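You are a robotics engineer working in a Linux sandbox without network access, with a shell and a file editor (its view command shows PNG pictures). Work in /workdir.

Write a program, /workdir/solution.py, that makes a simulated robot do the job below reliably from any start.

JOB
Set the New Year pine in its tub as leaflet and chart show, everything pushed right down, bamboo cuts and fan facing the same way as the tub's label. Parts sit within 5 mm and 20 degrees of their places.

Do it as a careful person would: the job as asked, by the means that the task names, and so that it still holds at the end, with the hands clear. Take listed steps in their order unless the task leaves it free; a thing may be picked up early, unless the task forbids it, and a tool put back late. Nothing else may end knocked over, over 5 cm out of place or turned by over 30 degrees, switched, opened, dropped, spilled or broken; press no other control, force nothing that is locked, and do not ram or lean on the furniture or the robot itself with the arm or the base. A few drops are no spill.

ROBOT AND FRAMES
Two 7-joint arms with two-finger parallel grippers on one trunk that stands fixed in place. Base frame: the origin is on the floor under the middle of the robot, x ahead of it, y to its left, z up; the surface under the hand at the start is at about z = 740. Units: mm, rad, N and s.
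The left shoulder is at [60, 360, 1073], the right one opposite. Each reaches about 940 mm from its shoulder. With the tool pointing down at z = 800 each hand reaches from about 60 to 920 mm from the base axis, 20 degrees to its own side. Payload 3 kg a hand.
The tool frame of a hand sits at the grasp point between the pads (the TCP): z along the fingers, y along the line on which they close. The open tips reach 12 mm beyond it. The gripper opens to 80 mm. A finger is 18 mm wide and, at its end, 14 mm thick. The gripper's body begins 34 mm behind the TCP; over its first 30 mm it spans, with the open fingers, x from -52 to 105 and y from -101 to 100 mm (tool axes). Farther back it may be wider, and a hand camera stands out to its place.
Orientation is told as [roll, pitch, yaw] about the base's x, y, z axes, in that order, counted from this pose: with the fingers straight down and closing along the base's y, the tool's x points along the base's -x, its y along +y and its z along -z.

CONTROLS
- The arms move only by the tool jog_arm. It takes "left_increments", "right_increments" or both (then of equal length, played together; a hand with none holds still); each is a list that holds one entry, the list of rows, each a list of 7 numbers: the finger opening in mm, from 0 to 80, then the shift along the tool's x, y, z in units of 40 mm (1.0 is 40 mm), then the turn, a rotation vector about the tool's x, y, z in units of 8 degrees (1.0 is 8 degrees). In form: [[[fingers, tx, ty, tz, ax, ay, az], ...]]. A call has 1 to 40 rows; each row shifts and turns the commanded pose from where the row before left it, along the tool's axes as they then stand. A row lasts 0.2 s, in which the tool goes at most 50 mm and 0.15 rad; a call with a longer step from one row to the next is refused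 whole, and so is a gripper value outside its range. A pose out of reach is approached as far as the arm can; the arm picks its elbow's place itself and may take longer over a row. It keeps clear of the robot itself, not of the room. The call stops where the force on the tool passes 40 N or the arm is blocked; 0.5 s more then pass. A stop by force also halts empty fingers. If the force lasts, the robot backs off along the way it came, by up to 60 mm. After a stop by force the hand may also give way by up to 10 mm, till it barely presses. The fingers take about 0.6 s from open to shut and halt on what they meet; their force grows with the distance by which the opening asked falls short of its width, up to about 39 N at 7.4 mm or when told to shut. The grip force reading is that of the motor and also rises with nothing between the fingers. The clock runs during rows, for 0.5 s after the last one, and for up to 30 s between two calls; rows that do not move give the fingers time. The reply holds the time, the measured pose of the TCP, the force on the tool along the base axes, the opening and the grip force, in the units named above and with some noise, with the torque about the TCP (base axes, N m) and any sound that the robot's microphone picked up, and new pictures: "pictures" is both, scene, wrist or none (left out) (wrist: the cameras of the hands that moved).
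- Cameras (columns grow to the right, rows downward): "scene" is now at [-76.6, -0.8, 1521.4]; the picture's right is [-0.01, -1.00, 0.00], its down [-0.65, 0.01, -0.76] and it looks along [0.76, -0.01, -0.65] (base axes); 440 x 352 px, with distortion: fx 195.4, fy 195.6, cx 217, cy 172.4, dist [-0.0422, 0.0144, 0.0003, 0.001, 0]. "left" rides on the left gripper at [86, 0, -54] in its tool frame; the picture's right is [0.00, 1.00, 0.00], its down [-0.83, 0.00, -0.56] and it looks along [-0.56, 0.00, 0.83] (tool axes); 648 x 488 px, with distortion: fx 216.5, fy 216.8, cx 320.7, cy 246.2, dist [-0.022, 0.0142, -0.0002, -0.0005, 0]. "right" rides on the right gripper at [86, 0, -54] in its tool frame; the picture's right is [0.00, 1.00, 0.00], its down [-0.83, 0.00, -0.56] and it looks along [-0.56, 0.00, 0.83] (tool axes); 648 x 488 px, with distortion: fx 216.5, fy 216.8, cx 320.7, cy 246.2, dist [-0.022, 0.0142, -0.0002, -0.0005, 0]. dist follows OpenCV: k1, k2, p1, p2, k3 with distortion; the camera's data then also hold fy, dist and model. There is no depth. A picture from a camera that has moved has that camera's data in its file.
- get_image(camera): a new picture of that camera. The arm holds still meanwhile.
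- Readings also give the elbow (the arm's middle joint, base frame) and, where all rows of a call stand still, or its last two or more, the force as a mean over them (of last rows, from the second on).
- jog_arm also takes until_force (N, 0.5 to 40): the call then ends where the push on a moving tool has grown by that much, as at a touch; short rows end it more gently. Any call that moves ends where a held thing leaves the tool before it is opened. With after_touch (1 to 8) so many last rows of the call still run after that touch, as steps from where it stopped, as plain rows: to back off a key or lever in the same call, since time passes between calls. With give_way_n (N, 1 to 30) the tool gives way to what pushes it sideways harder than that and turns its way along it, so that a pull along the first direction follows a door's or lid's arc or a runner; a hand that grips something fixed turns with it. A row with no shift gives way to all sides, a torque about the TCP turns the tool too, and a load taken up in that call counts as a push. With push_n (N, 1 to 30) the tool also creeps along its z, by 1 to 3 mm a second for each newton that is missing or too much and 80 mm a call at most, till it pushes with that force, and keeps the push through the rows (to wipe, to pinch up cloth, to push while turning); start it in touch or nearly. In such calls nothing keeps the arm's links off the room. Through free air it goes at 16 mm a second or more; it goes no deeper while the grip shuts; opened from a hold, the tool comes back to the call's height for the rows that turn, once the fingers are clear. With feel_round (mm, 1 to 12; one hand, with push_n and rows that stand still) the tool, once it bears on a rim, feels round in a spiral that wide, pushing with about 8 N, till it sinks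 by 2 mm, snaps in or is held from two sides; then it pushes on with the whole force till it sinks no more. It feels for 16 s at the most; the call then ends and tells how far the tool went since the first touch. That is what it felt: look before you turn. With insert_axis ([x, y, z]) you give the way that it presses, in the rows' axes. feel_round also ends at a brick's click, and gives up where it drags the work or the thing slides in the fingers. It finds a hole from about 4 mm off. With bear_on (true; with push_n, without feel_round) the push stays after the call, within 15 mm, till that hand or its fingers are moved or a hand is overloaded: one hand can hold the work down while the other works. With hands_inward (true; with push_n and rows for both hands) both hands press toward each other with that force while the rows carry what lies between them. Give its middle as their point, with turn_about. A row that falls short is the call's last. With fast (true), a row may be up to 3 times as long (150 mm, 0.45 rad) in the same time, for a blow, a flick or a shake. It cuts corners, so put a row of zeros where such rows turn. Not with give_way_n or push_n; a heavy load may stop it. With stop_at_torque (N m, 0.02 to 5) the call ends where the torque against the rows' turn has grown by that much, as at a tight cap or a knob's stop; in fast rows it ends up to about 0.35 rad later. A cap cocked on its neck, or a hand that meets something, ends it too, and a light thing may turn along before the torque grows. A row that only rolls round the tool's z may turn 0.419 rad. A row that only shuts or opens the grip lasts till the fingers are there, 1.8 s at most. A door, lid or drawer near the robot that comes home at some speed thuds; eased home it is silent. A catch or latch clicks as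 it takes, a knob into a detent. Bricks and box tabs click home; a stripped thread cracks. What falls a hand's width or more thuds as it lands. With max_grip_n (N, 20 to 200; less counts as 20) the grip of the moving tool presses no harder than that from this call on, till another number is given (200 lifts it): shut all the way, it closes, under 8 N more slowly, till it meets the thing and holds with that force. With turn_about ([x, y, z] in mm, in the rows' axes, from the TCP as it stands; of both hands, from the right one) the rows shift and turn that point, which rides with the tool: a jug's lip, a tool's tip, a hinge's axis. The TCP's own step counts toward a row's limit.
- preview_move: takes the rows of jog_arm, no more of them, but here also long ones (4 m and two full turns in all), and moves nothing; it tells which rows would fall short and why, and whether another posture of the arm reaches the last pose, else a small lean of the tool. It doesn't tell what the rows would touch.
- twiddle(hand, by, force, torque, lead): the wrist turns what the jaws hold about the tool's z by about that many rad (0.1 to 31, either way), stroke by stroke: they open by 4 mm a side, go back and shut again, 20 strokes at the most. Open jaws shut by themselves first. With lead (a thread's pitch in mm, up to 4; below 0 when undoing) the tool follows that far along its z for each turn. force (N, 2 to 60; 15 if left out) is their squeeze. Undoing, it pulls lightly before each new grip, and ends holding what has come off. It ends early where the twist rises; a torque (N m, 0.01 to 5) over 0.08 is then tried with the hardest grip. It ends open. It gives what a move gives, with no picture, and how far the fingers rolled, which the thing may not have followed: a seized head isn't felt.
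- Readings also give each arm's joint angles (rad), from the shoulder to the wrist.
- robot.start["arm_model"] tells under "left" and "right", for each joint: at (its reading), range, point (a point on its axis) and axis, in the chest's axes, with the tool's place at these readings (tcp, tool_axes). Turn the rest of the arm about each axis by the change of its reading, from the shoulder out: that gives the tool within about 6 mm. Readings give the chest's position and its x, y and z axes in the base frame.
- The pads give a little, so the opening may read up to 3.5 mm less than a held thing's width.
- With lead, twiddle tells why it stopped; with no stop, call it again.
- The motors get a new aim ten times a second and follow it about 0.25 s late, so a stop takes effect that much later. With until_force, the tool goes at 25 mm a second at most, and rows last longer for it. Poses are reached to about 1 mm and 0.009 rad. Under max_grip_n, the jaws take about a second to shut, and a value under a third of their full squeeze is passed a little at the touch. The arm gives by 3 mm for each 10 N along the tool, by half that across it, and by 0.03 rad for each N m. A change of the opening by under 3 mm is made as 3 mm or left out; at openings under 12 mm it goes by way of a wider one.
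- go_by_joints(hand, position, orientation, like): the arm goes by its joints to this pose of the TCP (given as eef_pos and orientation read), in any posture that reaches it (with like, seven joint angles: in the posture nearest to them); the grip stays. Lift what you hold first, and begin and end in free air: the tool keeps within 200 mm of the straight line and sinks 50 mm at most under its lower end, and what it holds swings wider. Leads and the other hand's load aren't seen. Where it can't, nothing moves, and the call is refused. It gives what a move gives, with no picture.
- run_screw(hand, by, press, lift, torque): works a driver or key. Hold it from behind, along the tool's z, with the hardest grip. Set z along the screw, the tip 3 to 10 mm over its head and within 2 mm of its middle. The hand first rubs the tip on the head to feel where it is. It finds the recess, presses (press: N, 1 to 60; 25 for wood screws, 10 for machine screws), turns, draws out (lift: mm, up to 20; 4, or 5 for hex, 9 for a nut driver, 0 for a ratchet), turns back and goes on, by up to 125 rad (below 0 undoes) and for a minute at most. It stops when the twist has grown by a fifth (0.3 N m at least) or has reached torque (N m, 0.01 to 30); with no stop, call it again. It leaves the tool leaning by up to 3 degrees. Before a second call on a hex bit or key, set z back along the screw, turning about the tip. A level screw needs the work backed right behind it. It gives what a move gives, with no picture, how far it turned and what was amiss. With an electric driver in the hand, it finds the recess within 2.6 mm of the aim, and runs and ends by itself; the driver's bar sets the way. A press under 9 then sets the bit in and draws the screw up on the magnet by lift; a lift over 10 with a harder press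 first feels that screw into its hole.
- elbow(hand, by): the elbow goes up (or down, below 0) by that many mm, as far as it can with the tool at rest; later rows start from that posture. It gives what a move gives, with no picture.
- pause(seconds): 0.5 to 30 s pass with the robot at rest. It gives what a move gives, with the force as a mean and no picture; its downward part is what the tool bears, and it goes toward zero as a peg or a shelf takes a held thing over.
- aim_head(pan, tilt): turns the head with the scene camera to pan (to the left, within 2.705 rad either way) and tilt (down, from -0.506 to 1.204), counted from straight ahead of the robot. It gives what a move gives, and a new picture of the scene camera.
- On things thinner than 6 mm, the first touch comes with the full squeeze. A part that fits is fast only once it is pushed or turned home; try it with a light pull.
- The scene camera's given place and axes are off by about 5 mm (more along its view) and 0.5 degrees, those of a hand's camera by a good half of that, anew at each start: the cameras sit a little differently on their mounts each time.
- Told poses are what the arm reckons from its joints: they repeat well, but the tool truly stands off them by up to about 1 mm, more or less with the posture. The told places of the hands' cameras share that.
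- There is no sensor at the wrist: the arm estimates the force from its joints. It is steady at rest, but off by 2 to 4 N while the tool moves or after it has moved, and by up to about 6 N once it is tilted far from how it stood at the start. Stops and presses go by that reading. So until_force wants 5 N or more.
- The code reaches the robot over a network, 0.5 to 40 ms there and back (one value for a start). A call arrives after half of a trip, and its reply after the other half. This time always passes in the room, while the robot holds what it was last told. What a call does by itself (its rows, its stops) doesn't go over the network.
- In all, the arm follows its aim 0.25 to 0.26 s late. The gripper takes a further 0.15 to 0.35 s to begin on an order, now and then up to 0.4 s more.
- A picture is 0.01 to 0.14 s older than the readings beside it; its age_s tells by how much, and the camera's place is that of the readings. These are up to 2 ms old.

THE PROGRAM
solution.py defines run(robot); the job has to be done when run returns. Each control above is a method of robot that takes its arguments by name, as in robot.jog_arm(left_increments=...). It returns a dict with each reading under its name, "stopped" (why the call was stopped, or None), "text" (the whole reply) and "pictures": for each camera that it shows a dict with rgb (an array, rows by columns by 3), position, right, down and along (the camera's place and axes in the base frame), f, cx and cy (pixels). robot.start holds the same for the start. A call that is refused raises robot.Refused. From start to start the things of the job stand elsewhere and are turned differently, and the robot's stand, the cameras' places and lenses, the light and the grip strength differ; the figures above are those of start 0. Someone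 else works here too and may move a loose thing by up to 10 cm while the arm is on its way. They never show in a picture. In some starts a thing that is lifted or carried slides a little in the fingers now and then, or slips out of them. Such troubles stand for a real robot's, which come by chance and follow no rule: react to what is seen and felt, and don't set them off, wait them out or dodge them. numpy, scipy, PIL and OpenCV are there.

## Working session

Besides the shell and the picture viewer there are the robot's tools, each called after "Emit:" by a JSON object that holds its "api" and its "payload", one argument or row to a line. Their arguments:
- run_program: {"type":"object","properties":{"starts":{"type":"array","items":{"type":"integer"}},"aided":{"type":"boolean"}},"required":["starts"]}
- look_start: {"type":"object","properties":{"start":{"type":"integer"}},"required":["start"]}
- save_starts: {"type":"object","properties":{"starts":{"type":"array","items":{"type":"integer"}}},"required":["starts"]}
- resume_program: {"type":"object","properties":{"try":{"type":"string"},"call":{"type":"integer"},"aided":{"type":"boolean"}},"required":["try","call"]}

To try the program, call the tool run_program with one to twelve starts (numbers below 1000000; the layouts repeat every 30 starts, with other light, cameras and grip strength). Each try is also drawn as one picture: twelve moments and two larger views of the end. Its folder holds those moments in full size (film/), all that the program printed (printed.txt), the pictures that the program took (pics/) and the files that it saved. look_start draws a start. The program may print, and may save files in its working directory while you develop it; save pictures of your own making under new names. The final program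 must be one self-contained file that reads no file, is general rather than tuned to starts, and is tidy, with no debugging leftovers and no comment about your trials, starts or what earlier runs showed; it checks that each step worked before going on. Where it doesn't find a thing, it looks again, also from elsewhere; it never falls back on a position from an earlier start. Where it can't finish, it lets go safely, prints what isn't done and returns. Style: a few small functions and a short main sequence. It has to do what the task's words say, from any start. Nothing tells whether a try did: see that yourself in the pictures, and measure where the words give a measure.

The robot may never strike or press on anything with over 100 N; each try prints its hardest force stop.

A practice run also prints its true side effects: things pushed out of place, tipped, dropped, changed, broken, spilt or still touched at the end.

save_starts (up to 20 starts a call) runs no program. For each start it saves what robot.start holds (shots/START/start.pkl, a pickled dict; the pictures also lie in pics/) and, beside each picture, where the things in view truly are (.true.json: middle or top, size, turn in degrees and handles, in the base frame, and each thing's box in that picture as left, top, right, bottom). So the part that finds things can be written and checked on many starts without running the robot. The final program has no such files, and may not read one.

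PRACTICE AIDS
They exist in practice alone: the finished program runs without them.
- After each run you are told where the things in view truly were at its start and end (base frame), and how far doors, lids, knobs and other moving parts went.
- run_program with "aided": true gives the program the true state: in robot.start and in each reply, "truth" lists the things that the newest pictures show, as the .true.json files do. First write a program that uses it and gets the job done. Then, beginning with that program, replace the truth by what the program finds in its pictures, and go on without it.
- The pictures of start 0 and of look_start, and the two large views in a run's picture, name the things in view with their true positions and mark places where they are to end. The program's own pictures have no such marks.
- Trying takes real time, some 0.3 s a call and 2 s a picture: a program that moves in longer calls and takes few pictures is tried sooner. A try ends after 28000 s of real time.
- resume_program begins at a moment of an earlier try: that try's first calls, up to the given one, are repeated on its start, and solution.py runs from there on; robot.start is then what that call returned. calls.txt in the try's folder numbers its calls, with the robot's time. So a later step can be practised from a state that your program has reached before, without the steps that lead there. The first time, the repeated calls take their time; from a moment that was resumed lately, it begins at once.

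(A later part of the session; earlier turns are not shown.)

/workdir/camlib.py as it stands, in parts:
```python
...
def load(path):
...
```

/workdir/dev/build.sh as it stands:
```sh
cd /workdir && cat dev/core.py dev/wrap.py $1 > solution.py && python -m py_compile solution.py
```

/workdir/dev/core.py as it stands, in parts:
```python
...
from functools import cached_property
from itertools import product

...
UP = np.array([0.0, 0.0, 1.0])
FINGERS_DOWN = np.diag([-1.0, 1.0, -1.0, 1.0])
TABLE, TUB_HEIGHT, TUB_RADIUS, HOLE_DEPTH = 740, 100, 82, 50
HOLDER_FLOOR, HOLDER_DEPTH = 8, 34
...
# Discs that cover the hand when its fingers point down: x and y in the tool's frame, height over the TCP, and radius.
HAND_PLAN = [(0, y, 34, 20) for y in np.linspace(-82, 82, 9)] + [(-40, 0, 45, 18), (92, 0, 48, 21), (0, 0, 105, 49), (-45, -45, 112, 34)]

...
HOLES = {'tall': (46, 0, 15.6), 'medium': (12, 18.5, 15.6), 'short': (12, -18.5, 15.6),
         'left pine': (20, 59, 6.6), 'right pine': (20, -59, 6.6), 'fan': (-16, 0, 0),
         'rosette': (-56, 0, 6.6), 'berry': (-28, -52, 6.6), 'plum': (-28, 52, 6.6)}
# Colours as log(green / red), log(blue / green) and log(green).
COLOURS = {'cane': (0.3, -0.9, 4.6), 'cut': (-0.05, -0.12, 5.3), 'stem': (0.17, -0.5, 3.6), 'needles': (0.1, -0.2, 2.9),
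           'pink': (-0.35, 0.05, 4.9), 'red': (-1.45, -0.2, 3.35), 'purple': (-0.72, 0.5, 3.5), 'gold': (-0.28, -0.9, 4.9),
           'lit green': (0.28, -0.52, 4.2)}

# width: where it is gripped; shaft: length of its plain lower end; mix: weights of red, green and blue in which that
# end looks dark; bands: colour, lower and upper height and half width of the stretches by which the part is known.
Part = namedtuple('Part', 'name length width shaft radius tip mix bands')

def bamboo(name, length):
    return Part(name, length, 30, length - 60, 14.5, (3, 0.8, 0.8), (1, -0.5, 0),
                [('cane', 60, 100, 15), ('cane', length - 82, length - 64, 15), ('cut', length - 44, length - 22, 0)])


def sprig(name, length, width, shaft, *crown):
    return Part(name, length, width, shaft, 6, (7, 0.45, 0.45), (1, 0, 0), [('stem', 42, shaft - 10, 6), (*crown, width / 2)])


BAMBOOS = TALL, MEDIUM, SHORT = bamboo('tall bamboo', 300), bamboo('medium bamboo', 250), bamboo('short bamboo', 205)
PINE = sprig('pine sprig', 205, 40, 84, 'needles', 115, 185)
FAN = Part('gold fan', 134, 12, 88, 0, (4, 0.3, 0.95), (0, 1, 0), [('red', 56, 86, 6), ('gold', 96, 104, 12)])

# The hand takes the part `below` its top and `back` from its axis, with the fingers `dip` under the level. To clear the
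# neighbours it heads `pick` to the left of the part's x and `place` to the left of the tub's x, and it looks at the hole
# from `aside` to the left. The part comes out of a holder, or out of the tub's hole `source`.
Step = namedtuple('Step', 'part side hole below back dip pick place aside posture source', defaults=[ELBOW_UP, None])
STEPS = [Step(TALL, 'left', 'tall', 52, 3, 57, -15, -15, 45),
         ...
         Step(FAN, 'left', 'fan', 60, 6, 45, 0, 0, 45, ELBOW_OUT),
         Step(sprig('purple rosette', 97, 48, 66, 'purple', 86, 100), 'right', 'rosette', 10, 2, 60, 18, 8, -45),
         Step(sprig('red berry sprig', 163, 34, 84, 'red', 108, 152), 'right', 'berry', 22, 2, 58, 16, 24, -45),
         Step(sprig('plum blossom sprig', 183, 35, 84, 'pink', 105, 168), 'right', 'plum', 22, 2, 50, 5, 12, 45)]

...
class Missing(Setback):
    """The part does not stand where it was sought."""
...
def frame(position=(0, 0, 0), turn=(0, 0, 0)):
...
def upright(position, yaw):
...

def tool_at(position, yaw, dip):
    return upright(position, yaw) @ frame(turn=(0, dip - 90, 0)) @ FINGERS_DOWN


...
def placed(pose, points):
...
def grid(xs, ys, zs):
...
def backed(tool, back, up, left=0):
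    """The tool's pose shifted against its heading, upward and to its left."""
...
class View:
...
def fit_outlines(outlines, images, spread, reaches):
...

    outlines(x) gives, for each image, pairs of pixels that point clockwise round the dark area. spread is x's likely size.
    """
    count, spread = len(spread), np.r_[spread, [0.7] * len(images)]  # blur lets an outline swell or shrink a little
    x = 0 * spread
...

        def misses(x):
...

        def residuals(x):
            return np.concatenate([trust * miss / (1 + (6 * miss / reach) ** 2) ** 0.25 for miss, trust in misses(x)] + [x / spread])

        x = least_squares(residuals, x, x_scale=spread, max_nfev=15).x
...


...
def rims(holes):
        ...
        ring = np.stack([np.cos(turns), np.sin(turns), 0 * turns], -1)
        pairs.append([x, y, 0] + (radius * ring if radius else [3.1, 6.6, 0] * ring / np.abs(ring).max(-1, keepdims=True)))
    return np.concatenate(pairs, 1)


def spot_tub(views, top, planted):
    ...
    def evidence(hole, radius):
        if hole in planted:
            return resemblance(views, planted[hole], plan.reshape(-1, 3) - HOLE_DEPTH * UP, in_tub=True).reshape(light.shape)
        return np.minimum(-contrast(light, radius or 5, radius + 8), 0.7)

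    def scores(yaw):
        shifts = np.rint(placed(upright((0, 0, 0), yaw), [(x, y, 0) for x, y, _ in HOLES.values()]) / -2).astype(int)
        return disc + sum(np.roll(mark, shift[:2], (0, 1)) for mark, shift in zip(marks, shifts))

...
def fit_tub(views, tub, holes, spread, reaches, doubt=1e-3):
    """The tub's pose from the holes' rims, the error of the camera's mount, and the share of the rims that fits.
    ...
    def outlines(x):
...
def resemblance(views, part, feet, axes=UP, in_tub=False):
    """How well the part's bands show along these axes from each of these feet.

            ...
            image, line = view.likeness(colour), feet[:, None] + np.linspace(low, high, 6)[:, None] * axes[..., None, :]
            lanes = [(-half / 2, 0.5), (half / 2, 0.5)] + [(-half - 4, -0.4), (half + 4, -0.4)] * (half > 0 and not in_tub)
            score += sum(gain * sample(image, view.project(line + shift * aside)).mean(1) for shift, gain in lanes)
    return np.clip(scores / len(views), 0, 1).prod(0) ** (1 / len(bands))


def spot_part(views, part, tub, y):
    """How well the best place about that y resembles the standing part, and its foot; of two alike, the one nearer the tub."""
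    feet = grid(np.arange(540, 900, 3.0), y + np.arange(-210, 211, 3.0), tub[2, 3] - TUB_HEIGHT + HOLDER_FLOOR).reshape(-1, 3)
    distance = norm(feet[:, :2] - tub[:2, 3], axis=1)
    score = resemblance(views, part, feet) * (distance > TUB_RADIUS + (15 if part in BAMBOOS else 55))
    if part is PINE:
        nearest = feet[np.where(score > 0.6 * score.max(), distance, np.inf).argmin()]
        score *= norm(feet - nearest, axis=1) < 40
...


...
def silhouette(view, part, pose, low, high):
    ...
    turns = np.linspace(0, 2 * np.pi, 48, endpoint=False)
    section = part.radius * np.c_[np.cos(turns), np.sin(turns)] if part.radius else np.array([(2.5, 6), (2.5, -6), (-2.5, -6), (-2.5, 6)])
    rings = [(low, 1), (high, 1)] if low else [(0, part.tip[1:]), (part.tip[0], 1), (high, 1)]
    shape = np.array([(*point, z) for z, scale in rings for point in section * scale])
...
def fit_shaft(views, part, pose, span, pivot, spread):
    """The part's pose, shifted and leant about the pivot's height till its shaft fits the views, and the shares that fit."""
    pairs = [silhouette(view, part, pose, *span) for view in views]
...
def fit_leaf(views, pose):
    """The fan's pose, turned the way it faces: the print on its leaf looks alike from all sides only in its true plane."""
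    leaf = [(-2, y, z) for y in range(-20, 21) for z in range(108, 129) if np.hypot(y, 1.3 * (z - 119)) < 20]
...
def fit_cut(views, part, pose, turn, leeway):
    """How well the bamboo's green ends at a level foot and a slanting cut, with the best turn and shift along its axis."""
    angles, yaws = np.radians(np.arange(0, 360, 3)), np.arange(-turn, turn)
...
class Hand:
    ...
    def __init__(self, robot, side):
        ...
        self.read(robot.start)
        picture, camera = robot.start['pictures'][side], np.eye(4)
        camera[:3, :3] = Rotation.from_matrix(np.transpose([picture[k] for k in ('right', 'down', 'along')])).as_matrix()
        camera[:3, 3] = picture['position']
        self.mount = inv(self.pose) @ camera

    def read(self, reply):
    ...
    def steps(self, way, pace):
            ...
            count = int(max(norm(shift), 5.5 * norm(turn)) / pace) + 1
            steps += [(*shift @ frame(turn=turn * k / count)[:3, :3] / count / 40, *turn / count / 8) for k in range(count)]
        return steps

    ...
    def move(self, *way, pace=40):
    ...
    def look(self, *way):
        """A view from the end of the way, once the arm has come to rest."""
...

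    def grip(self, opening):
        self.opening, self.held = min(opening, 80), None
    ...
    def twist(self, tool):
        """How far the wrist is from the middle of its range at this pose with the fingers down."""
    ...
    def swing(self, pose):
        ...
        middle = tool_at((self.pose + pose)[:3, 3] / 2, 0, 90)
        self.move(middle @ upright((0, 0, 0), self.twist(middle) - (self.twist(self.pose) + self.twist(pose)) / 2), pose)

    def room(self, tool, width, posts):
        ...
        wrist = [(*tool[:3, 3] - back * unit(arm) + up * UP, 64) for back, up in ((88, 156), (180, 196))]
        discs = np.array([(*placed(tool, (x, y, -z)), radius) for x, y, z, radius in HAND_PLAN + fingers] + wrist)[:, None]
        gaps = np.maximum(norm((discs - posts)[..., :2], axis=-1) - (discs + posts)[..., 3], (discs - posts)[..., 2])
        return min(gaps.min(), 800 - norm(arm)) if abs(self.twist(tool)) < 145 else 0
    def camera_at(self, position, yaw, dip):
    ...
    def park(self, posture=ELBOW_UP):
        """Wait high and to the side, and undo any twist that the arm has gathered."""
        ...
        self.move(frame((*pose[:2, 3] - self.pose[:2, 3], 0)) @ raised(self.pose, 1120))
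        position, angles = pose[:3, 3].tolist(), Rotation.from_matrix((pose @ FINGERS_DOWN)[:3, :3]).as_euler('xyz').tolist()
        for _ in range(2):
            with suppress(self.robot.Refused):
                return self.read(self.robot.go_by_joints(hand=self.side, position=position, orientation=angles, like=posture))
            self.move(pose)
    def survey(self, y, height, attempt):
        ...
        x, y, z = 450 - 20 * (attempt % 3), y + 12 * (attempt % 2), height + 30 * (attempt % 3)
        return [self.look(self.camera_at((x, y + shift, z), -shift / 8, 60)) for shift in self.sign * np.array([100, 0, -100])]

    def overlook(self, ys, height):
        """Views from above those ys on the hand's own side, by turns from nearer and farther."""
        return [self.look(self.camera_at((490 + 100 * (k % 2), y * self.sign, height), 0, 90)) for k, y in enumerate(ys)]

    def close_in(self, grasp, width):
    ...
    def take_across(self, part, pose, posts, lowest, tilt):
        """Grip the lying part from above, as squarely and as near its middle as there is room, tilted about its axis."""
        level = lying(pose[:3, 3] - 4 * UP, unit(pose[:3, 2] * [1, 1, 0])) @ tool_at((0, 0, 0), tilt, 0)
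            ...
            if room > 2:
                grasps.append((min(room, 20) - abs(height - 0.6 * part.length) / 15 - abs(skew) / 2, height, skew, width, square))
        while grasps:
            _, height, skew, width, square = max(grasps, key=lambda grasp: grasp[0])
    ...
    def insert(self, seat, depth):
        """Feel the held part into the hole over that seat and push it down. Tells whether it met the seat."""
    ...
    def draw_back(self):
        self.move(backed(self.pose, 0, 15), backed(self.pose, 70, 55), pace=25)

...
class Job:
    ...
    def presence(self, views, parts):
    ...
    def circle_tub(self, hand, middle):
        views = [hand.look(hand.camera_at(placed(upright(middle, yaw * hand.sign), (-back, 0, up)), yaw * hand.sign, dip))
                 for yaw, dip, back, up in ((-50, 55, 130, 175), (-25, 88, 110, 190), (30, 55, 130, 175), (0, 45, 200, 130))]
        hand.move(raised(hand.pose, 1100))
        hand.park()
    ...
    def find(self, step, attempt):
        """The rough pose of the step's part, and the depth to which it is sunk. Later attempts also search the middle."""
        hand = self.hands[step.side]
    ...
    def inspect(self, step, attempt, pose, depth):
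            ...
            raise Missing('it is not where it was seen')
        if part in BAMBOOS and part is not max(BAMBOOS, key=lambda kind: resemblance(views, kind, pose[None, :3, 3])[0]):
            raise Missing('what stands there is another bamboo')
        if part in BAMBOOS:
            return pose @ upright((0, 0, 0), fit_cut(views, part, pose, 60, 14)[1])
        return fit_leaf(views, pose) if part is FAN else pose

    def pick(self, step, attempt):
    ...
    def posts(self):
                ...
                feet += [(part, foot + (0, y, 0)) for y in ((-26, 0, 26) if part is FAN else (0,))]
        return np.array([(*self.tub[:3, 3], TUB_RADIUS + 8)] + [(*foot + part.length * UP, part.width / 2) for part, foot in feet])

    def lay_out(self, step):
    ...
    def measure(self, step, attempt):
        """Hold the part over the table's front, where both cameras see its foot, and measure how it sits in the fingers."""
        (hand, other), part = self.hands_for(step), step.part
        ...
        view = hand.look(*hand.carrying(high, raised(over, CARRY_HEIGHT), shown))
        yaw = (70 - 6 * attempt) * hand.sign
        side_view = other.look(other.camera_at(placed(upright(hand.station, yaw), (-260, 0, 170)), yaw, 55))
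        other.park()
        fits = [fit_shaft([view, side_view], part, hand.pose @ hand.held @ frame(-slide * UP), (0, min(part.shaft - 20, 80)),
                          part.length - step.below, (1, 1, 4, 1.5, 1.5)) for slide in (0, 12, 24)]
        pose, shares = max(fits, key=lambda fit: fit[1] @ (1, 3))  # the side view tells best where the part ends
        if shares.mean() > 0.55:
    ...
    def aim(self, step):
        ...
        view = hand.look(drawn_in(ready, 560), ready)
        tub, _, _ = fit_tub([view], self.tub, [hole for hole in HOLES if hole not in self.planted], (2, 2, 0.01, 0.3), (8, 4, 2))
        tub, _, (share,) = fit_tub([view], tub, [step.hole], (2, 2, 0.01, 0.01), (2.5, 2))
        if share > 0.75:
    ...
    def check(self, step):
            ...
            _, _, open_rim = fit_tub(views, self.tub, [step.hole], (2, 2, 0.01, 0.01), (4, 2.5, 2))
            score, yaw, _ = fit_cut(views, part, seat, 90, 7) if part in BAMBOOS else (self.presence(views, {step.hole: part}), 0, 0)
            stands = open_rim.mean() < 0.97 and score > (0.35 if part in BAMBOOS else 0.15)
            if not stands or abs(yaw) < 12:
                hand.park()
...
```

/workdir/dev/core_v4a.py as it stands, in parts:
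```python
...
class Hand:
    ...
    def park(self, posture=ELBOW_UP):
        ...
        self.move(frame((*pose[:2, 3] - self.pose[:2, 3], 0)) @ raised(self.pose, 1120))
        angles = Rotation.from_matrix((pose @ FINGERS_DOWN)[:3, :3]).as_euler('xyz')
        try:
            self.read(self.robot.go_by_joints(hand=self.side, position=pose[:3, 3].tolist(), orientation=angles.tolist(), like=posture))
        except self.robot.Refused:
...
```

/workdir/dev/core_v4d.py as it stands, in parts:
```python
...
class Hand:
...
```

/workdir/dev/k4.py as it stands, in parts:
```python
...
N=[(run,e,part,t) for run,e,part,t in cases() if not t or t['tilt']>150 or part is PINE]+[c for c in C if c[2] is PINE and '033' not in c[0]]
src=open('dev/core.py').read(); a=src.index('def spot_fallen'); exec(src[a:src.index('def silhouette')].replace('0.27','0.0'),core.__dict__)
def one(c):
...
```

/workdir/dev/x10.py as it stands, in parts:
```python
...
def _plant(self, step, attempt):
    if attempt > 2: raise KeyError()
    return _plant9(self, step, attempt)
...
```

```bash
cd /workdir && python - <<'E'
s=open('dev/core.py').read()
def rep(a,b):
    global s
    assert s.count(a)==1,(s.count(a),a)
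    s=s.replace(a,b)
rep('''HAND_PLAN = [(0, y, 34, 20) for y in np.linspace(-82, 82, 9)] + [(-40, 0, 45, 18), (92, 0, 48, 21), (0, 0, 105, 49), (-45, -45, 112, 34)]''',
'''HAND_PLAN = [*((0, y, 34, 20) for y in np.linspace(-82, 82, 9)),
             (-40, 0, 45, 18), (92, 0, 48, 21), (0, 0, 105, 49), (-45, -45, 112, 34)]''')
rep('''COLOURS = {'cane': (0.3, -0.9, 4.6), 'cut': (-0.05, -0.12, 5.3), 'stem': (0.17, -0.5, 3.6), 'needles': (0.1, -0.2, 2.9),
           'pink': (-0.35, 0.05, 4.9), 'red': (-1.45, -0.2, 3.35), 'purple': (-0.72, 0.5, 3.5), 'gold': (-0.28, -0.9, 4.9),
           'lit green': (0.28, -0.52, 4.2)}

# width: where it is gripped; shaft: length of its plain lower end; mix: weights of red, green and blue in which that
# end looks dark; bands: colour, lower and upper height and half width of the stretches by which the part is known.
''','''COLOURS = {'cane': (0.3, -0.9, 4.6), 'cut': (-0.05, -0.12, 5.3), 'gold': (-0.28, -0.9, 4.9),
           'stem': (0.17, -0.5, 3.6), 'needles': (0.1, -0.2, 2.9), 'lit green': (0.28, -0.52, 4.2),
           'pink': (-0.35, 0.05, 4.9), 'red': (-1.45, -0.2, 3.35), 'purple': (-0.72, 0.5, 3.5)}

# width: where it is gripped; shaft, radius: its plain lower end, which is flat if the radius is 0; tip: the length of
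# that end's taper and its scale in x and y; mix: weights of red, green and blue in which that end looks dark;
# bands: colour, lower and upper height and half width of the stretches by which the part is known.
''')
rep('''    return Part(name, length, 30, length - 60, 14.5, (3, 0.8, 0.8), (1, -0.5, 0),
                [('cane', 60, 100, 15), ('cane', length - 82, length - 64, 15), ('cut', length - 44, length - 22, 0)])
''','''    bands = [('cane', 60, 100, 15), ('cane', length - 82, length - 64, 15), ('cut', length - 44, length - 22, 0)]
    return Part(name, length, 30, length - 60, 14.5, (3, 0.8, 0.8), (1, -0.5, 0), bands)
''')
rep('''    return Part(name, length, width, shaft, 6, (7, 0.45, 0.45), (1, 0, 0), [('stem', 42, shaft - 10, 6), (*crown, width / 2)])
''','''    bands = [('stem', 42, shaft - 10, 6), (*crown, width / 2)]
    return Part(name, length, width, shaft, 6, (7, 0.45, 0.45), (1, 0, 0), bands)
''')
rep('''FAN = Part('gold fan',''','''ROSETTE = sprig('purple rosette', 97, 48, 66, 'purple', 86, 100)
BERRY = sprig('red berry sprig', 163, 34, 84, 'red', 108, 152)
PLUM = sprig('plum blossom sprig', 183, 35, 84, 'pink', 105, 168)
FAN = Part('gold fan',''')
rep("Step(sprig('purple rosette', 97, 48, 66, 'purple', 86, 100),","Step(ROSETTE,")
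rep("Step(sprig('red berry sprig', 163, 34, 84, 'red', 108, 152),","Step(BERRY,")
rep("Step(sprig('plum blossom sprig', 183, 35, 84, 'pink', 105, 168),","Step(PLUM,")
rep('''# The hand takes the part `below` its top and `back` from its axis, with the fingers `dip` under the level. To clear the
# neighbours it heads `pick` to the left of the part's x and `place` to the left of the tub's x, and it looks at the hole
# from `aside` to the left. The part comes out of a holder, or out of the tub's hole `source`.
''','''# The hand takes the part `below` its top and `back` from its axis, with the fingers `dip` under the level. To clear
# the neighbours it heads `pick` to the left of the part's x and `place` to the left of the tub's x, and it looks at
# the hole from `aside` to the left. The part comes out of a holder, or out of the tub's hole `source`.
''')
rep('''    outlines(x) gives, for each image, pairs of pixels that point clockwise round the dark area. spread is x's likely size.
''','''    outlines(x) gives, for each image, pairs of pixels that point clockwise round the dark area.
    spread is the likely size of x, and reaches tells how many pixels away each round seeks the edges.
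''')
rep('''            return np.concatenate([trust * miss / (1 + (6 * miss / reach) ** 2) ** 0.25 for miss, trust in misses(x)] + [x / spread])
''','''            softened = [trust * miss / (1 + (6 * miss / reach) ** 2) ** 0.25 for miss, trust in misses(x)]
            return np.concatenate([*softened, x / spread])
''')
rep('''        pairs.append([x, y, 0] + (radius * ring if radius else [3.1, 6.6, 0] * ring / np.abs(ring).max(-1, keepdims=True)))
''','''        slot = [3.1, 6.6, 0] * ring / np.abs(ring).max(-1, keepdims=True)
        pairs.append([x, y, 0] + (radius * ring if radius else slot))
''')
rep('''            return resemblance(views, planted[hole], plan.reshape(-1, 3) - HOLE_DEPTH * UP, in_tub=True).reshape(light.shape)
''','''            feet = plan.reshape(-1, 3) - HOLE_DEPTH * UP
            return resemblance(views, planted[hole], feet, in_tub=True).reshape(light.shape)
''')
rep('''            lanes = [(-half / 2, 0.5), (half / 2, 0.5)] + [(-half - 4, -0.4), (half + 4, -0.4)] * (half > 0 and not in_tub)
''','''            lanes = [(-half / 2, 0.5), (half / 2, 0.5)]
            if half and not in_tub:
                lanes += [(-half - 4, -0.4), (half + 4, -0.4)]
''')
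rep('''    """How well the best place about that y resembles the standing part, and its foot; of two alike, the one nearer the tub."""
    feet = grid(np.arange(540, 900, 3.0), y + np.arange(-210, 211, 3.0), tub[2, 3] - TUB_HEIGHT + HOLDER_FLOOR).reshape(-1, 3)
''','''    """How well the best place about that y resembles the standing part, and its foot."""
    floor = tub[2, 3] - TUB_HEIGHT + HOLDER_FLOOR
    feet = grid(np.arange(540, 900, 3.0), y + np.arange(-210, 211, 3.0), floor).reshape(-1, 3)
''')
rep('''    if part is PINE:
        nearest =''','''    if part is PINE:  # of the two, take the one nearer the tub
        nearest =''')
rep('''    section = part.radius * np.c_[np.cos(turns), np.sin(turns)] if part.radius else np.array([(2.5, 6), (2.5, -6), (-2.5, -6), (-2.5, 6)])
''','''    flat = np.array([(2.5, 6), (2.5, -6), (-2.5, -6), (-2.5, 6)])
    section = part.radius * np.c_[np.cos(turns), np.sin(turns)] if part.radius else flat
''')
rep('''    """The part's pose, shifted and leant about the pivot's height till its shaft fits the views, and the shares that fit."""''',
    '''    """The part's pose, shifted and leant about the pivot's height till its shaft fits, and the shares that fit."""''')
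rep('''    """The fan's pose, turned the way it faces: the print on its leaf looks alike from all sides only in its true plane."""''',
    '''    """The fan's pose, turned the way it faces: only in the leaf's true plane do the views agree on its print."""''')
rep('''    """How well the bamboo's green ends at a level foot and a slanting cut, with the best turn and shift along its axis."""''',
    '''    """How well the bamboo's green ends at a level foot and a slanting cut, and the best turn and lengthwise shift."""''')
rep('''        picture, camera = robot.start['pictures'][side], np.eye(4)
        camera[:3, :3] = Rotation.from_matrix(np.transpose([picture[k] for k in ('right', 'down', 'along')])).as_matrix()
        camera[:3, 3] = picture['position']
        self.mount = inv(self.pose) @ camera
''','''        camera = robot.start['pictures'][side]
        axes = Rotation.from_matrix(np.transpose([camera[axis] for axis in ('right', 'down', 'along')]))
        self.mount = inv(self.pose) @ frame(camera['position'], axes.as_rotvec(degrees=True))
''')
rep('''            steps += [(*shift @ frame(turn=turn * k / count)[:3, :3] / count / 40, *turn / count / 8) for k in range(count)]
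''','''            shift, turn = shift / count, turn / count
            steps += [(*shift @ frame(turn=k * turn)[:3, :3] / 40, *turn / 8) for k in range(count)]
''')
rep('''        self.move(middle @ upright((0, 0, 0), self.twist(middle) - (self.twist(self.pose) + self.twist(pose)) / 2), pose)
''','''        halfway = (self.twist(self.pose) + self.twist(pose)) / 2
        self.move(middle @ spin(self.twist(middle) - halfway), pose)
''')
rep('''        discs = np.array([(*placed(tool, (x, y, -z)), radius) for x, y, z, radius in HAND_PLAN + fingers] + wrist)[:, None]
''','''        hand = [(*placed(tool, (x, y, -z)), radius) for x, y, z, radius in HAND_PLAN + fingers]
        discs = np.array(hand + wrist)[:, None]
''')
rep('''        position, angles = pose[:3, 3].tolist(), Rotation.from_matrix((pose @ FINGERS_DOWN)[:3, :3]).as_euler('xyz').tolist()
''','''        angles = Rotation.from_matrix((pose @ FINGERS_DOWN)[:3, :3]).as_euler('xyz')
        goal = dict(hand=self.side, position=pose[:3, 3].tolist(), orientation=angles.tolist(), like=posture)
''')
rep("self.robot.go_by_joints(hand=self.side, position=position, orientation=angles, like=posture)","self.robot.go_by_joints(**goal)")
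rep('''        return [self.look(self.camera_at((x, y + shift, z), -shift / 8, 60)) for shift in self.sign * np.array([100, 0, -100])]
''','''        shifts = self.sign * np.array([100, 0, -100])
        return [self.look(self.camera_at((x, y + shift, z), -shift / 8, 60)) for shift in shifts]
''')
rep('''        return [self.look(self.camera_at((490 + 100 * (k % 2), y * self.sign, height), 0, 90)) for k, y in enumerate(ys)]
''','''        return [self.look(self.camera_at((x, y * self.sign, height), 0, 90)) for x, y in zip(cycle((490, 590)), ys)]
''')
rep("from itertools import product","from itertools import cycle, product")
rep('''        """Grip the lying part from above, as squarely and as near its middle as there is room, tilted about its axis."""''',
    '''        """Grip the lying part from above, tilted about its axis, as square and as central as there is room for."""''')
rep('''                grasps.append((min(room, 20) - abs(height - 0.6 * part.length) / 15 - abs(skew) / 2, height, skew, width, square))
''','''                merit = min(room, 20) - abs(height - 0.6 * part.length) / 15 - abs(skew) / 2
                grasps.append((merit, height, skew, width, square))
''')
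rep('''        views = [hand.look(hand.camera_at(placed(upright(middle, yaw * hand.sign), (-back, 0, up)), yaw * hand.sign, dip))
                 for yaw, dip, back, up in ((-50, 55, 130, 175), (-25, 88, 110, 190), (30, 55, 130, 175), (0, 45, 200, 130))]
''','''        stands = (-50, 55, 130, 175), (-25, 88, 110, 190), (30, 55, 130, 175), (0, 45, 200, 130)
        views = [hand.look_at(middle, *stand) for stand in stands]
''')
rep('''    def grip(self, opening):''','''    def look_at(self, point, yaw, dip, back, up):
        """A view from back and above the point, heading by that yaw to the hand's own side."""
        return self.look(self.camera_at(placed(upright(point, yaw * self.sign), (-back, 0, up)), yaw * self.sign, dip))

    def grip(self, opening):''')
rep('''        yaw = (70 - 6 * attempt) * hand.sign
        side_view = other.look(other.camera_at(placed(upright(hand.station, yaw), (-260, 0, 170)), yaw, 55))
        other.park()
        fits = [fit_shaft([view, side_view], part, hand.pose @ hand.held @ frame(-slide * UP), (0, min(part.shaft - 20, 80)),
                          part.length - step.below, (1, 1, 4, 1.5, 1.5)) for slide in (0, 12, 24)]
''','''        views = view, other.look_at(hand.station, 6 * attempt - 70, 55, 260, 170)
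        other.park()
        span, pivot = (0, min(part.shaft - 20, 80)), part.length - step.below
        fits = [fit_shaft(views, part, hand.pose @ hand.held @ frame(-slide * UP), span, pivot, (1, 1, 4, 1.5, 1.5))
                for slide in (0, 12, 24)]
''')
rep('''        """Hold the part over the table's front, where both cameras see its foot, and measure how it sits in the fingers."""''',
    '''        """Show the part's foot to both cameras, learn how it sits in the fingers, and tell whether that worked."""''')
rep('''        """The rough pose of the step's part, and the depth to which it is sunk. Later attempts also search the middle."""''',
    '''        """The rough pose of the step's part, and how deep it is sunk. Later attempts also search the middle."""''')
rep('''        if part in BAMBOOS and part is not max(BAMBOOS, key=lambda kind: resemblance(views, kind, pose[None, :3, 3])[0]):
            raise Missing('what stands there is another bamboo')
        if part in BAMBOOS:
            return pose @ upright((0, 0, 0), fit_cut(views, part, pose, 60, 14)[1])
        return fit_leaf(views, pose) if part is FAN else pose
''','''        if part not in BAMBOOS:
            return fit_leaf(views, pose) if part is FAN else pose
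        if part is not max(BAMBOOS, key=lambda kind: resemblance(views, kind, pose[None, :3, 3])[0]):
            raise Missing('what stands there is another bamboo')
        return pose @ spin(fit_cut(views, part, pose, 60, 14)[1])
''')
rep('''        return np.array([(*self.tub[:3, 3], TUB_RADIUS + 8)] + [(*foot + part.length * UP, part.width / 2) for part, foot in feet])
''','''        parts = [(*foot + part.length * UP, part.width / 2) for part, foot in feet]
        return np.array([(*self.tub[:3, 3], TUB_RADIUS + 8), *parts])
''')
rep('''        tub, _, _ = fit_tub([view], self.tub, [hole for hole in HOLES if hole not in self.planted], (2, 2, 0.01, 0.3), (8, 4, 2))
''','''        free = [hole for hole in HOLES if hole not in self.planted]
        tub, _, _ = fit_tub([view], self.tub, free, (2, 2, 0.01, 0.3), (8, 4, 2))
''')
rep('''            score, yaw, _ = fit_cut(views, part, seat, 90, 7) if part in BAMBOOS else (self.presence(views, {step.hole: part}), 0, 0)
            stands = open_rim.mean() < 0.97 and score > (0.35 if part in BAMBOOS else 0.15)
''','''            score, yaw, _ = fit_cut(views, part, seat, 90, 7) if part in BAMBOOS else (0, 0, 0)
            shows = score > 0.35 if part in BAMBOOS else self.presence(views, {step.hole: part}) > 0.15
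            stands = shows and open_rim.mean() < 0.97
''')
rep('''        self.move(backed(self.pose, 0, 15), backed(self.pose, 70, 55), pace=25)''','''        self.move(backed(self.pose, 0, 40), backed(self.pose, 70, 70), pace=25)''')
rep('''def tool_at(position, yaw, dip):''','''def spin(yaw):
    return upright((0, 0, 0), yaw)


def tool_at(position, yaw, dip):''')
head,tail=s.split('def tool_at(position, yaw, dip):')
s=head+'def tool_at(position, yaw, dip):'+tail.replace('upright((0, 0, 0), ','spin(')
open('dev/core.py','w').write(s)
E
awk 'length>120{print NR": "length": "$0}' dev/core.py; python -m py_compile dev/core.py; sed -n 610,905p dev/core.py
```

```text
        """Feel the held part into the hole over that seat and push it down. Tells whether it met the seat."""
        def at(height, nudge=(0, 0)):
            return seat @ frame((*nudge, depth + height)) @ inv(self.held)

        self.move(at(20), pace=25)
        if self.feel(at(7), pace=4, force=8):
            return False
        for nudge in ((0, 0), (1.5, 0), (-1.5, 0), (0, 1.5), (0, -1.5)):
            self.reach(at(7, nudge), pace=10)
            self.feel(at(5, nudge), at(-14, nudge), pace=1.2, force=6)
            if self.height_over(seat) < depth - 8 and self.push_down(seat):
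                return True
            self.move(frame((0, 0, depth + 7 - self.height_over(seat))) @ self.pose, pace=10)
        return False

    def draw_back(self):
        self.move(backed(self.pose, 0, 40), backed(self.pose, 70, 70), pace=25)

    def let_go(self, width):
        """Open the fingers and draw them off along themselves, then back and up."""
        self.grip(width + 16)
        clear = self.pose @ frame((0, 0, -60))
        self.move(clear, pace=20)
        self.move(raised(backed(clear, 70, 30), 1060))


# ---------------------------------------------------------------- the job

class Job:
    def __init__(self, robot):
        self.hands = {side: Hand(robot, side) for side in ('left', 'right')}
        self.to_do, self.tub, self.planted, self.origin = list(STEPS), None, {}, None

    def hands_for(self, step):
        """The hand that does the step, and the other one."""
        return sorted(self.hands.values(), key=lambda hand: hand.side != step.side)

    def seat(self, hole, yaw=0):
        return self.tub @ upright((*HOLES[hole][:2], -HOLE_DEPTH), yaw)

    def presence(self, views, parts):
        """How well the views show these parts standing in their holes."""
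        return np.mean([resemblance(views, parts[hole], self.seat(hole)[None, :3, 3], in_tub=True) for hole in parts])

    def calibrate(self):
        """Find the tub, learn from it how each camera sits on its hand, and make the two arms agree on its place."""
        hands = self.hands.values()
        for hand in hands:
            hand.move(raised(hand.pose, 1120))
            hand.park()
        for attempt in range(TRIES):
            middle = spot_tub([hand.look() for hand in hands], TABLE + TUB_HEIGHT, {})[:3, 3]
            tubs, remounts, shares = zip(*(self.circle_tub(hand, middle + 8 * attempt * UP) for hand in hands))
            if np.min(shares) > 0.7 and norm((tubs[0] - tubs[1])[:3, 3]) < 8:
                self.tub = tubs[0]
                for hand, tub, remount in zip(hands, tubs, remounts):
                    hand.mount, hand.bias = hand.mount @ remount, (self.tub - tub)[:3, 3]
                    hand.pose = frame(hand.bias) @ hand.pose
                return
        raise Setback('the tub was not found')

    def circle_tub(self, hand, middle):
        stands = (-50, 55, 130, 175), (-25, 88, 110, 190), (30, 55, 130, 175), (0, 45, 200, 130)
        views = [hand.look_at(middle, *stand) for stand in stands]
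        hand.move(raised(hand.pose, 1100))
        hand.park()
        guess = spot_tub(views, TABLE + TUB_HEIGHT, {})
        return fit_tub(views, guess, HOLES, (20, 20, 10, 10), (10, 5, 2.5, 2), doubt=1)

    def refind_tub(self, step, attempt):
        hand, other = self.hands_for(step)
        hand.park(step.posture)
        views = other.survey(0, 1100, attempt)
        other.park()
        self.tub = spot_tub(views, self.tub[2, 3], self.planted)

    def find(self, step, attempt):
        """The rough pose of the step's part, and how deep it is sunk. Later attempts also search the middle."""
        hand = self.hands[step.side]
        if step.source:
            if attempt:
                self.refind_tub(step, attempt)
            return self.seat(step.source), HOLE_DEPTH
        spots = [spot_part(hand.survey(y, TABLE + step.part.length + 165, attempt), step.part, self.tub, y)
                 for y in ((40 * hand.sign, 280 * hand.sign) if attempt > 1 else (280 * hand.sign,))]
        score, foot = max(spots, key=lambda spot: spot[0])
        hand.move(raised(hand.pose, 1080))
        if score < 0.32:
            raise Missing('it was not found')
        return upright(foot, 0), HOLDER_DEPTH

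    def inspect(self, step, attempt, pose, depth):
        """The pose of the step's part, from two views close by."""
        hand, part, grasp = self.hands[step.side], step.part, grasp_of(step)
        hand.move(raised(backed(pose @ grasp, 90, 90), 1060))
        views = [hand.look(backed(pose @ grasp, 70, 90, side * (55 - 4 * attempt))) for side in (-1, 1)]
        pose, shares = fit_shaft(views, part, pose, (depth + 6, part.shaft), depth, (8, 8, 0.01, 1, 1))
        if shares.min() < 0.4:
            raise Missing('it is not where it was seen')
        if part not in BAMBOOS:
            return fit_leaf(views, pose) if part is FAN else pose
        if part is not max(BAMBOOS, key=lambda kind: resemblance(views, kind, pose[None, :3, 3])[0]):
            raise Missing('what stands there is another bamboo')
        return pose @ spin(fit_cut(views, part, pose, 60, 14)[1])

    def pick(self, step, attempt):
        hand = self.hands[step.side]
        pose, depth = self.find(step, attempt)
        if step.posture is not ELBOW_UP:
            hand.park(step.posture)
        pose = self.inspect(step, attempt, pose, depth)
        self.origin = pose, depth
        hand.close_in(pose @ grasp_of(step), step.part.width)
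        if hand.pull_out(step.part, pose, depth) > 9:
            if hand.push_down(pose):
                hand.grip(step.part.width + 24)
            raise Setback('it slid in the fingers')

    def posts(self):
        """What stands on the table: x, y, top and radius of the tub, and of the parts in it and in their holders."""
        feet = [(part, self.seat(hole)[:3, 3]) for hole, part in self.planted.items()]
        for hand in self.hands.values():
            views = hand.survey(280 * hand.sign, 1150, 0)
            hand.park()
            for part in (step.part for step in self.to_do[1:] if step.side == hand.side and not step.source):
                _, foot = spot_part(views, part, self.tub, 280 * hand.sign)
                feet += [(part, foot + (0, y, 0)) for y in ((-26, 0, 26) if part is FAN else (0,))]
        parts = [(*foot + part.length * UP, part.width / 2) for part, foot in feet]
        return np.array([(*self.tub[:3, 3], TUB_RADIUS + 8), *parts])

    def lay_out(self, step):
        """Lay a fallen part in the table's free corner, roll a bamboo to suit the grasp, and tell its pose there."""
        hand, part, table = self.hands[step.side], step.part, self.tub[2, 3] - TUB_HEIGHT
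        top = upright((CORNER[0], CORNER[1] * hand.sign, table + part.width / 2), CORNER_BEARING * hand.sign)
        goal = lying(placed(top, (-part.length, 0, 0)), top[:3, 0])
        posts, views = self.posts(), hand.overlook((-110, 0, 110, 220, 330, 440), 1185)
        for _ in range(2 * TRIES):
            pose = spot_fallen(views, part, self.tub)
            pose = fit_ends(views, part, pose) if part in BAMBOOS else pose
            near = norm((pose - goal)[:3, 3]) < 50 and pose[:3, 2] @ goal[:3, 2] > 0.95
            if near:
                pose, _ = fit_shaft(views, part, pose, (0, part.shaft), part.length / 2, (6, 4, 6, 4, 3))
            roll = wrapped(fit_cut(views, part, pose, 180, 14)[1] + step.pick) if part in BAMBOOS else 0
            if near and abs(roll) < 8:
                return pose @ spin(roll - step.pick)
            tilt = np.clip(roll / 2, -15, 15) * near
            lowest = table + 15 + abs(tilt) / 2  # keeps the finger tips off the table
            hand.take_across(part, pose, posts, lowest, tilt)
            hand.lay_down(goal @ spin(-2 * tilt), lowest)
            hand.swing(hand.camera_at((560, 480 * hand.sign, 1020), 0, 90))
            views = hand.overlook((540, 500, 440, 400), 1020)
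        raise Setback('it could not be laid out')

    def fetch(self, step):
        """Take up a fallen part by its top, and tell the step as it stands with that grasp."""
        hand, pose = self.hands[step.side], self.lay_out(step)
        step = step._replace(dip=min(step.dip, 50 + np.degrees(pose[2, 2])))
        grasp = lying(pose[:3, 3], pose[:3, 2]) @ grasp_of(step._replace(pick=0))
        over = tool_at(grasp[:3, 3] + 220 * UP, bearing(pose[:3, 2]), 90)
        hand.opening = step.part.width + 24
        hand.swing(over)
        hand.reach(frame(40 * UP) @ grasp, pace=25)
        hand.feel(grasp, pace=3, force=7)
        hand.hold(pose, step.part.width)
        hand.move(frame(40 * UP) @ hand.pose, pace=15)
        hand.move(raised(over, 1120), tool_at((520, 400 * hand.sign, 1180), 0, 65))
        return step

    def measure(self, step, attempt):
        """Show the part's foot to both cameras, learn how it sits in the fingers, and tell whether that worked."""
        (hand, other), part = self.hands_for(step), step.part
        shown = frame(hand.station, (0, 60 - step.dip, 0)) @ spin(-step.pick)  # the lean spares the wrist
        high, over = raised(hand.pose @ hand.held, CARRY_HEIGHT), frame(125 * UP) @ shown
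        view = hand.look(*hand.carrying(high, raised(over, CARRY_HEIGHT), shown))
        views = view, other.look_at(hand.station, 6 * attempt - 70, 55, 260, 170)
        other.park()
        span, pivot = (0, min(part.shaft - 20, 80)), part.length - step.below
        fits = [fit_shaft(views, part, hand.pose @ hand.held @ frame(-slide * UP), span, pivot, (1, 1, 4, 1.5, 1.5))
                for slide in (0, 12, 24)]
        pose, shares = max(fits, key=lambda fit: fit[1] @ (1, 3))  # the side view tells best where the part ends
        if shares.mean() > 0.55:
            hand.held = inv(hand.pose) @ pose
        hand.move(*hand.carrying(over))
        return shares.mean() > 0.55

    def aim(self, step):
        """Bring the part up to its hole, and tell whether the camera finds the hole near where it is expected."""
        hand, seat = self.hands[step.side], self.seat(step.hole, step.place - step.pick)
        ready = backed(frame(HOLE_DEPTH * UP) @ seat @ inv(hand.held), 70, 60, step.aside)
        view = hand.look(drawn_in(ready, 560), ready)
        free = [hole for hole in HOLES if hole not in self.planted]
        tub, _, _ = fit_tub([view], self.tub, free, (2, 2, 0.01, 0.3), (8, 4, 2))
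        tub, _, (share,) = fit_tub([view], tub, [step.hole], (2, 2, 0.01, 0.01), (2.5, 2))
        if share > 0.75:
            self.tub = tub
        return share > 0.75

    def deliver(self, step):
        """Put the held part on the bottom of its hole. Someone may have moved the tub meanwhile."""
        hand, other = self.hands_for(step)
        for attempt in range(TRIES):
            if not self.measure(step, attempt):
                continue
            if step.part in BAMBOOS and (inv(hand.held) - grasp_of(step))[2, 3] > 15:
                raise Setback('the fingers have slid up to its cut, where it may turn')
            if attempt or self.planted and self.presence([other.look()], self.planted) < 0.3:
                self.refind_tub(step, attempt)
            if self.aim(step):
                if hand.insert(self.seat(step.hole, step.place - step.pick), HOLE_DEPTH):
                    return
                hand.draw_back()
        raise Setback('it did not go into its hole')

    def check(self, step):
        """Tell whether the part stands in its hole, and turn a bamboo there till its cut faces the label's way."""
        hand, part, seat = self.hands[step.side], step.part, self.seat(step.hole)
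        grasp = grasp_of(step._replace(pick=step.place))
        hand.move(raised(backed(seat @ grasp, 90, 90), 1060))
        for _ in range(TRIES):
            views = [hand.look(backed(seat @ grasp, 75, 90, side)) for side in (-35, 35)]
            _, _, open_rim = fit_tub(views, self.tub, [step.hole], (2, 2, 0.01, 0.01), (4, 2.5, 2))
            score, yaw, _ = fit_cut(views, part, seat, 90, 7) if part in BAMBOOS else (0, 0, 0)
            shows = score > 0.35 if part in BAMBOOS else self.presence(views, {step.hole: part}) > 0.15
            stands = shows and open_rim.mean() < 0.97
            if not stands or abs(yaw) < 12:
                hand.park()
                return stands
            start, end = (seat @ spin(np.clip(turn / 2, -10, 10)) for turn in (yaw, -yaw))
            hand.close_in(start @ grasp, part.width)
            hand.hold(start, part.width)
            hand.move(end @ grasp, pace=15)
            hand.let_go(part.width)
        raise Setback('its cut does not face the right way')

    def take(self, step, attempt):
        """Take the part from where it stands or lies, and tell the step as it stands with that grasp."""
        try:
            self.pick(step, attempt)
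        except Missing:
            if not attempt or step.part is FAN:
                raise
            return self.fetch(step)
        return step

    def plant(self, step, attempt):
        if attempt > 1:
            self.refind_tub(step, attempt)
        if attempt and self.check(step):  # it may have dropped into its hole
            return
        self.deliver(self.take(step, attempt))
        self.hands[step.side].let_go(step.part.width)
        if not self.check(step):
            raise Setback('it does not stand in its hole')

    def put_back(self, step):
        """Put the held part into the hole that it came from or, failing that, down on the table's front."""
        hand = self.hands[step.side]
        hand.move(*hand.carrying(raised(hand.pose @ hand.held, CARRY_HEIGHT)))
        hand.park(step.posture)
        for attempt in range(TRIES):
            if self.measure(step, attempt) and self.origin:
                seat, depth = self.origin
                hand.move(*hand.carrying(drawn_in(raised(seat, CARRY_HEIGHT), 560), raised(seat, CARRY_HEIGHT)))
                if hand.insert(seat, depth):
                    return
        self.measure(step, 0)
        hand.feel(*hand.carrying(upright(hand.station - 40 * UP, -step.pick)), pace=4, force=8)

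    def recover(self, step):
        """Free the hand and clear both hands."""
        hand, other = self.hands_for(step)
        for _ in range(2):
            with suppress(Setback):
                if hand.held is not None:
                    self.put_back(step)
                break
        hand.let_go(step.part.width + 8)
        hand.park(step.posture)
        other.park()

    def carry_out(self, step):
        self.origin = None
        for attempt in range(TRIES):
            try:
                self.plant(step, attempt)
                self.planted[step.hole] = step.part
                return self.planted.pop(step.source, None)
            except Setback as setback:
                print(f'The {step.part.name} needs another try: {setback}.')
                self.recover(step)
                if isinstance(setback, OutOfReach):
                    step = step._replace(posture=ELBOW_UP if step.posture is ELBOW_OUT else ELBOW_OUT)
        raise Setback(f'no try with the {step.part.name} worked')


def run(robot):
```

```bash
cd /workdir && ls runs | head -8; ls runs/001*/pics | head -30; ls *.png /tmp/*leaf* 2>/dev/null | head -30
```

```text
002_start1
004_start0
005_start0
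006_start2
007_start12
008_start12
009_start0
010_start1
v.png
v2.png
v3.pngls: cannot access 'runs/001*/pics': No such file or directory
```

```bash
cd /workdir && ls runs/002_start1 runs/002_start1/pics | head -40; cat runs/002_start1/calls.txt | head -30
```

```text
runs/002_start1:
pics

runs/002_start1/pics:
000_left.json
000_left.png
000_right.json
000_right.png
000_scene.json
000_scene.pngcat: runs/002_start1/calls.txt: No such file or directory
```

```bash
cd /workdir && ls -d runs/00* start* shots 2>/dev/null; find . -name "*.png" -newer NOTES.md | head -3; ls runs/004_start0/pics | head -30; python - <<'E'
import json,glob,numpy as np
best=[]
for f in glob.glob('runs/00*/pics/*.json')+glob.glob('runs/01[0-3]*/pics/*.json'):
    if 'true' in f: continue
    d=json.load(open(f)); p=np.array(d['position']); a=np.array(d['along']); t=np.array([1000,150,870])-p
    if a@t/np.linalg.norm(t)>0.8: best.append((np.linalg.norm(t).round(),f,p.round().tolist()))
print(*sorted(best)[:8],sep='\n')
E
```

```text
runs/002_start1
runs/004_start0
runs/005_start0
runs/006_start2
runs/007_start12
runs/008_start12
runs/009_start0
shots
start0
000_left.json
000_left.png
000_right.json
000_right.png
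000_scene.json
000_scene.png
002_left.json
002_left.png
003_left.json
003_left.png
005_left.json
005_left.png
006_left.json
006_left.png
007_left.json
007_left.png
008_left.json
008_left.png
009_left.json
009_left.png
011_left.json
011_left.png
012_left.json
012_left.png
014_right.json
014_right.png
015_right.json
015_right.png
016_right.json
016_right.png
(np.float64(316.0), 'runs/004_start0/pics/007_left.json', [828.0, 215.0, 1127.0])
(np.float64(316.0), 'runs/004_start0/pics/008_left.json', [828.0, 214.0, 1128.0])
(np.float64(318.0), 'runs/008_start12/pics/035_left.json', [708.0, 274.0, 894.0])
(np.float64(337.0), 'runs/011_start10/pics/212_right.json', [675.0, 88.0, 936.0])
(np.float64(341.0), 'runs/011_start13/pics/070_left.json', [681.0, 252.0, 935.0])
(np.float64(341.0), 'runs/011_start8/pics/067_left.json', [681.0, 252.0, 935.0])
(np.float64(342.0), 'runs/009_start0/pics/063_left.json', [680.0, 252.0, 936.0])
(np.float64(342.0), 'runs/010_start3/pics/064_left.json', [680.0, 252.0, 937.0])
```

```bash
cd /workdir && python - <<'E'
import json,glob,numpy as np,sys
sys.path.insert(0,'dev')
from core import *
from PIL import Image
best=[]
for f in glob.glob('runs/00*/pics/*.json')+glob.glob('runs/039_start240/pics/*.json'):
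    if 'true' in f: continue
    d=json.load(open(f)); p=np.array(d['position']); a=np.array(d['along']); t=np.array([1000,130,880])-p
    if a@t/np.linalg.norm(t)>0.6: best.append((np.linalg.norm(t).round(),f,p.round().tolist()))
best.sort(); print(*best[:10],sep='\n')
ims=[Image.open(b[1][:-4]+'png').rotate(180).resize((972,732),Image.LANCZOS) for b in best[:2]]
W=Image.new('RGB',(1944,732)); [W.paste(im,(972*k,0)) for k,im in enumerate(ims)]; W.save('/tmp/leaf.png')
E
```

```text
(np.float64(312.0), 'runs/004_start0/pics/007_left.json', [828.0, 215.0, 1127.0])
(np.float64(313.0), 'runs/004_start0/pics/008_left.json', [828.0, 214.0, 1128.0])
(np.float64(316.0), 'runs/008_start12/pics/083_left.json', [722.0, 231.0, 991.0])
(np.float64(326.0), 'runs/008_start12/pics/035_left.json', [708.0, 274.0, 894.0])
(np.float64(327.0), 'runs/008_start12/pics/078_left.json', [723.0, 231.0, 1023.0])
(np.float64(335.0), 'runs/008_start12/pics/013_left.json', [718.0, 34.0, 1032.0])
(np.float64(338.0), 'runs/008_start12/pics/011_left.json', [718.0, 34.0, 1039.0])
(np.float64(347.0), 'runs/009_start0/pics/063_left.json', [680.0, 252.0, 936.0])
(np.float64(348.0), 'runs/039_start240/pics/160_left.json', [680.0, 252.0, 937.0])
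(np.float64(354.0), 'runs/008_start12/pics/027_left.json', [673.0, -7.0, 882.0])
```

View /tmp/leaf.png

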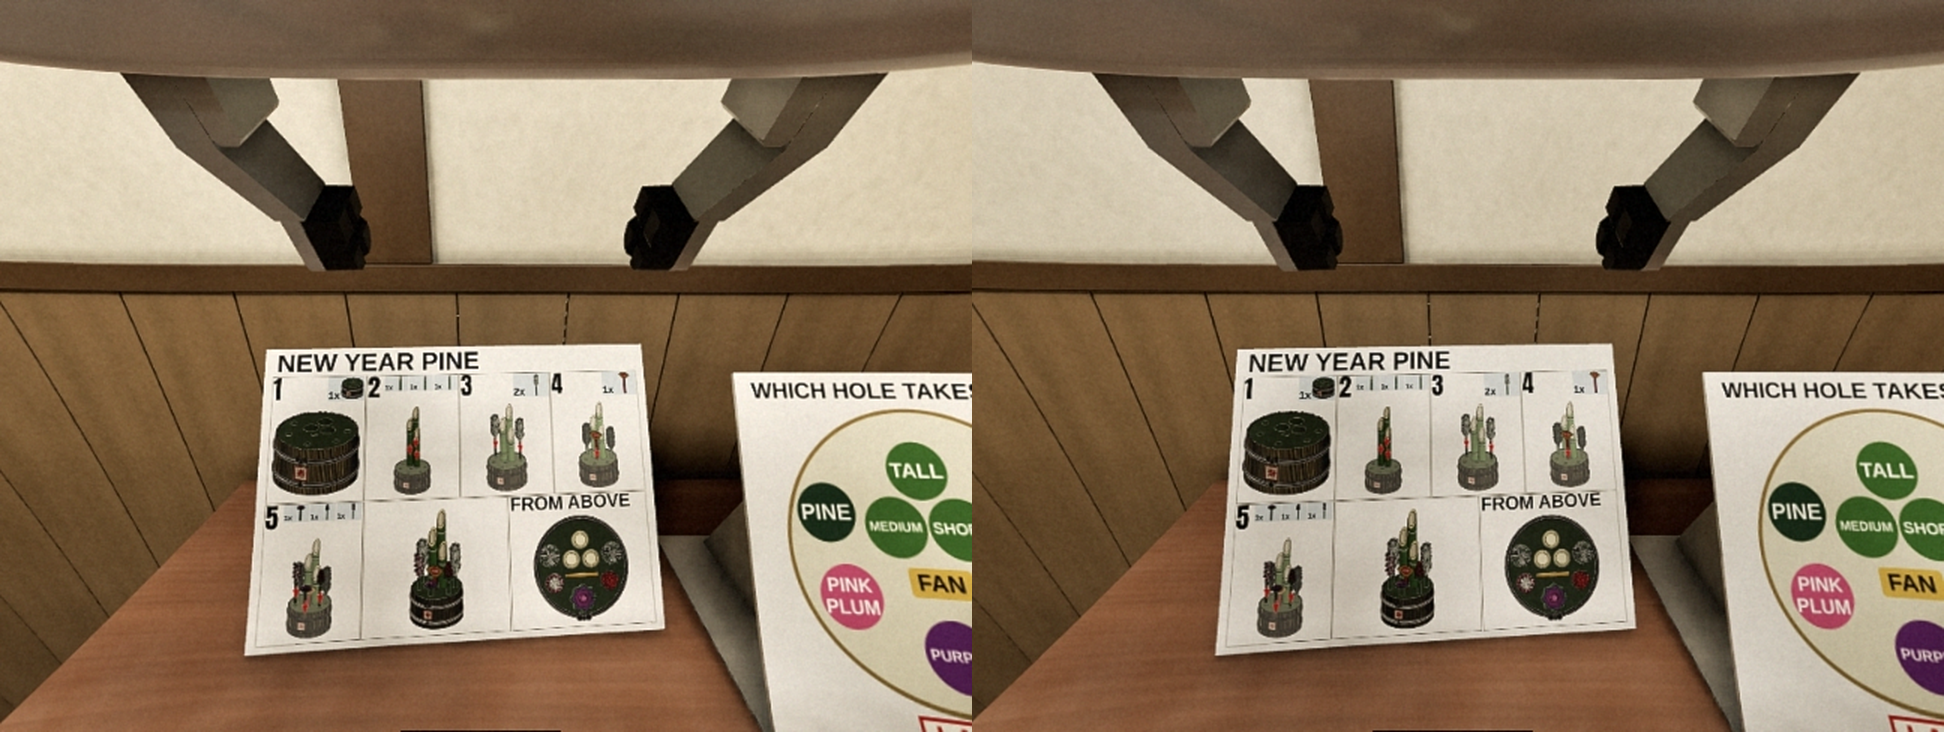

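```bash
cd /workdir && cp dev/core.py dev/core_v7.py; sed -i 's/if attempt > 2: raise KeyError()/if attempt > 3: raise KeyError()/' dev/x10.py; sh dev/build.sh dev/x10.py
```

```text
(no output)
```

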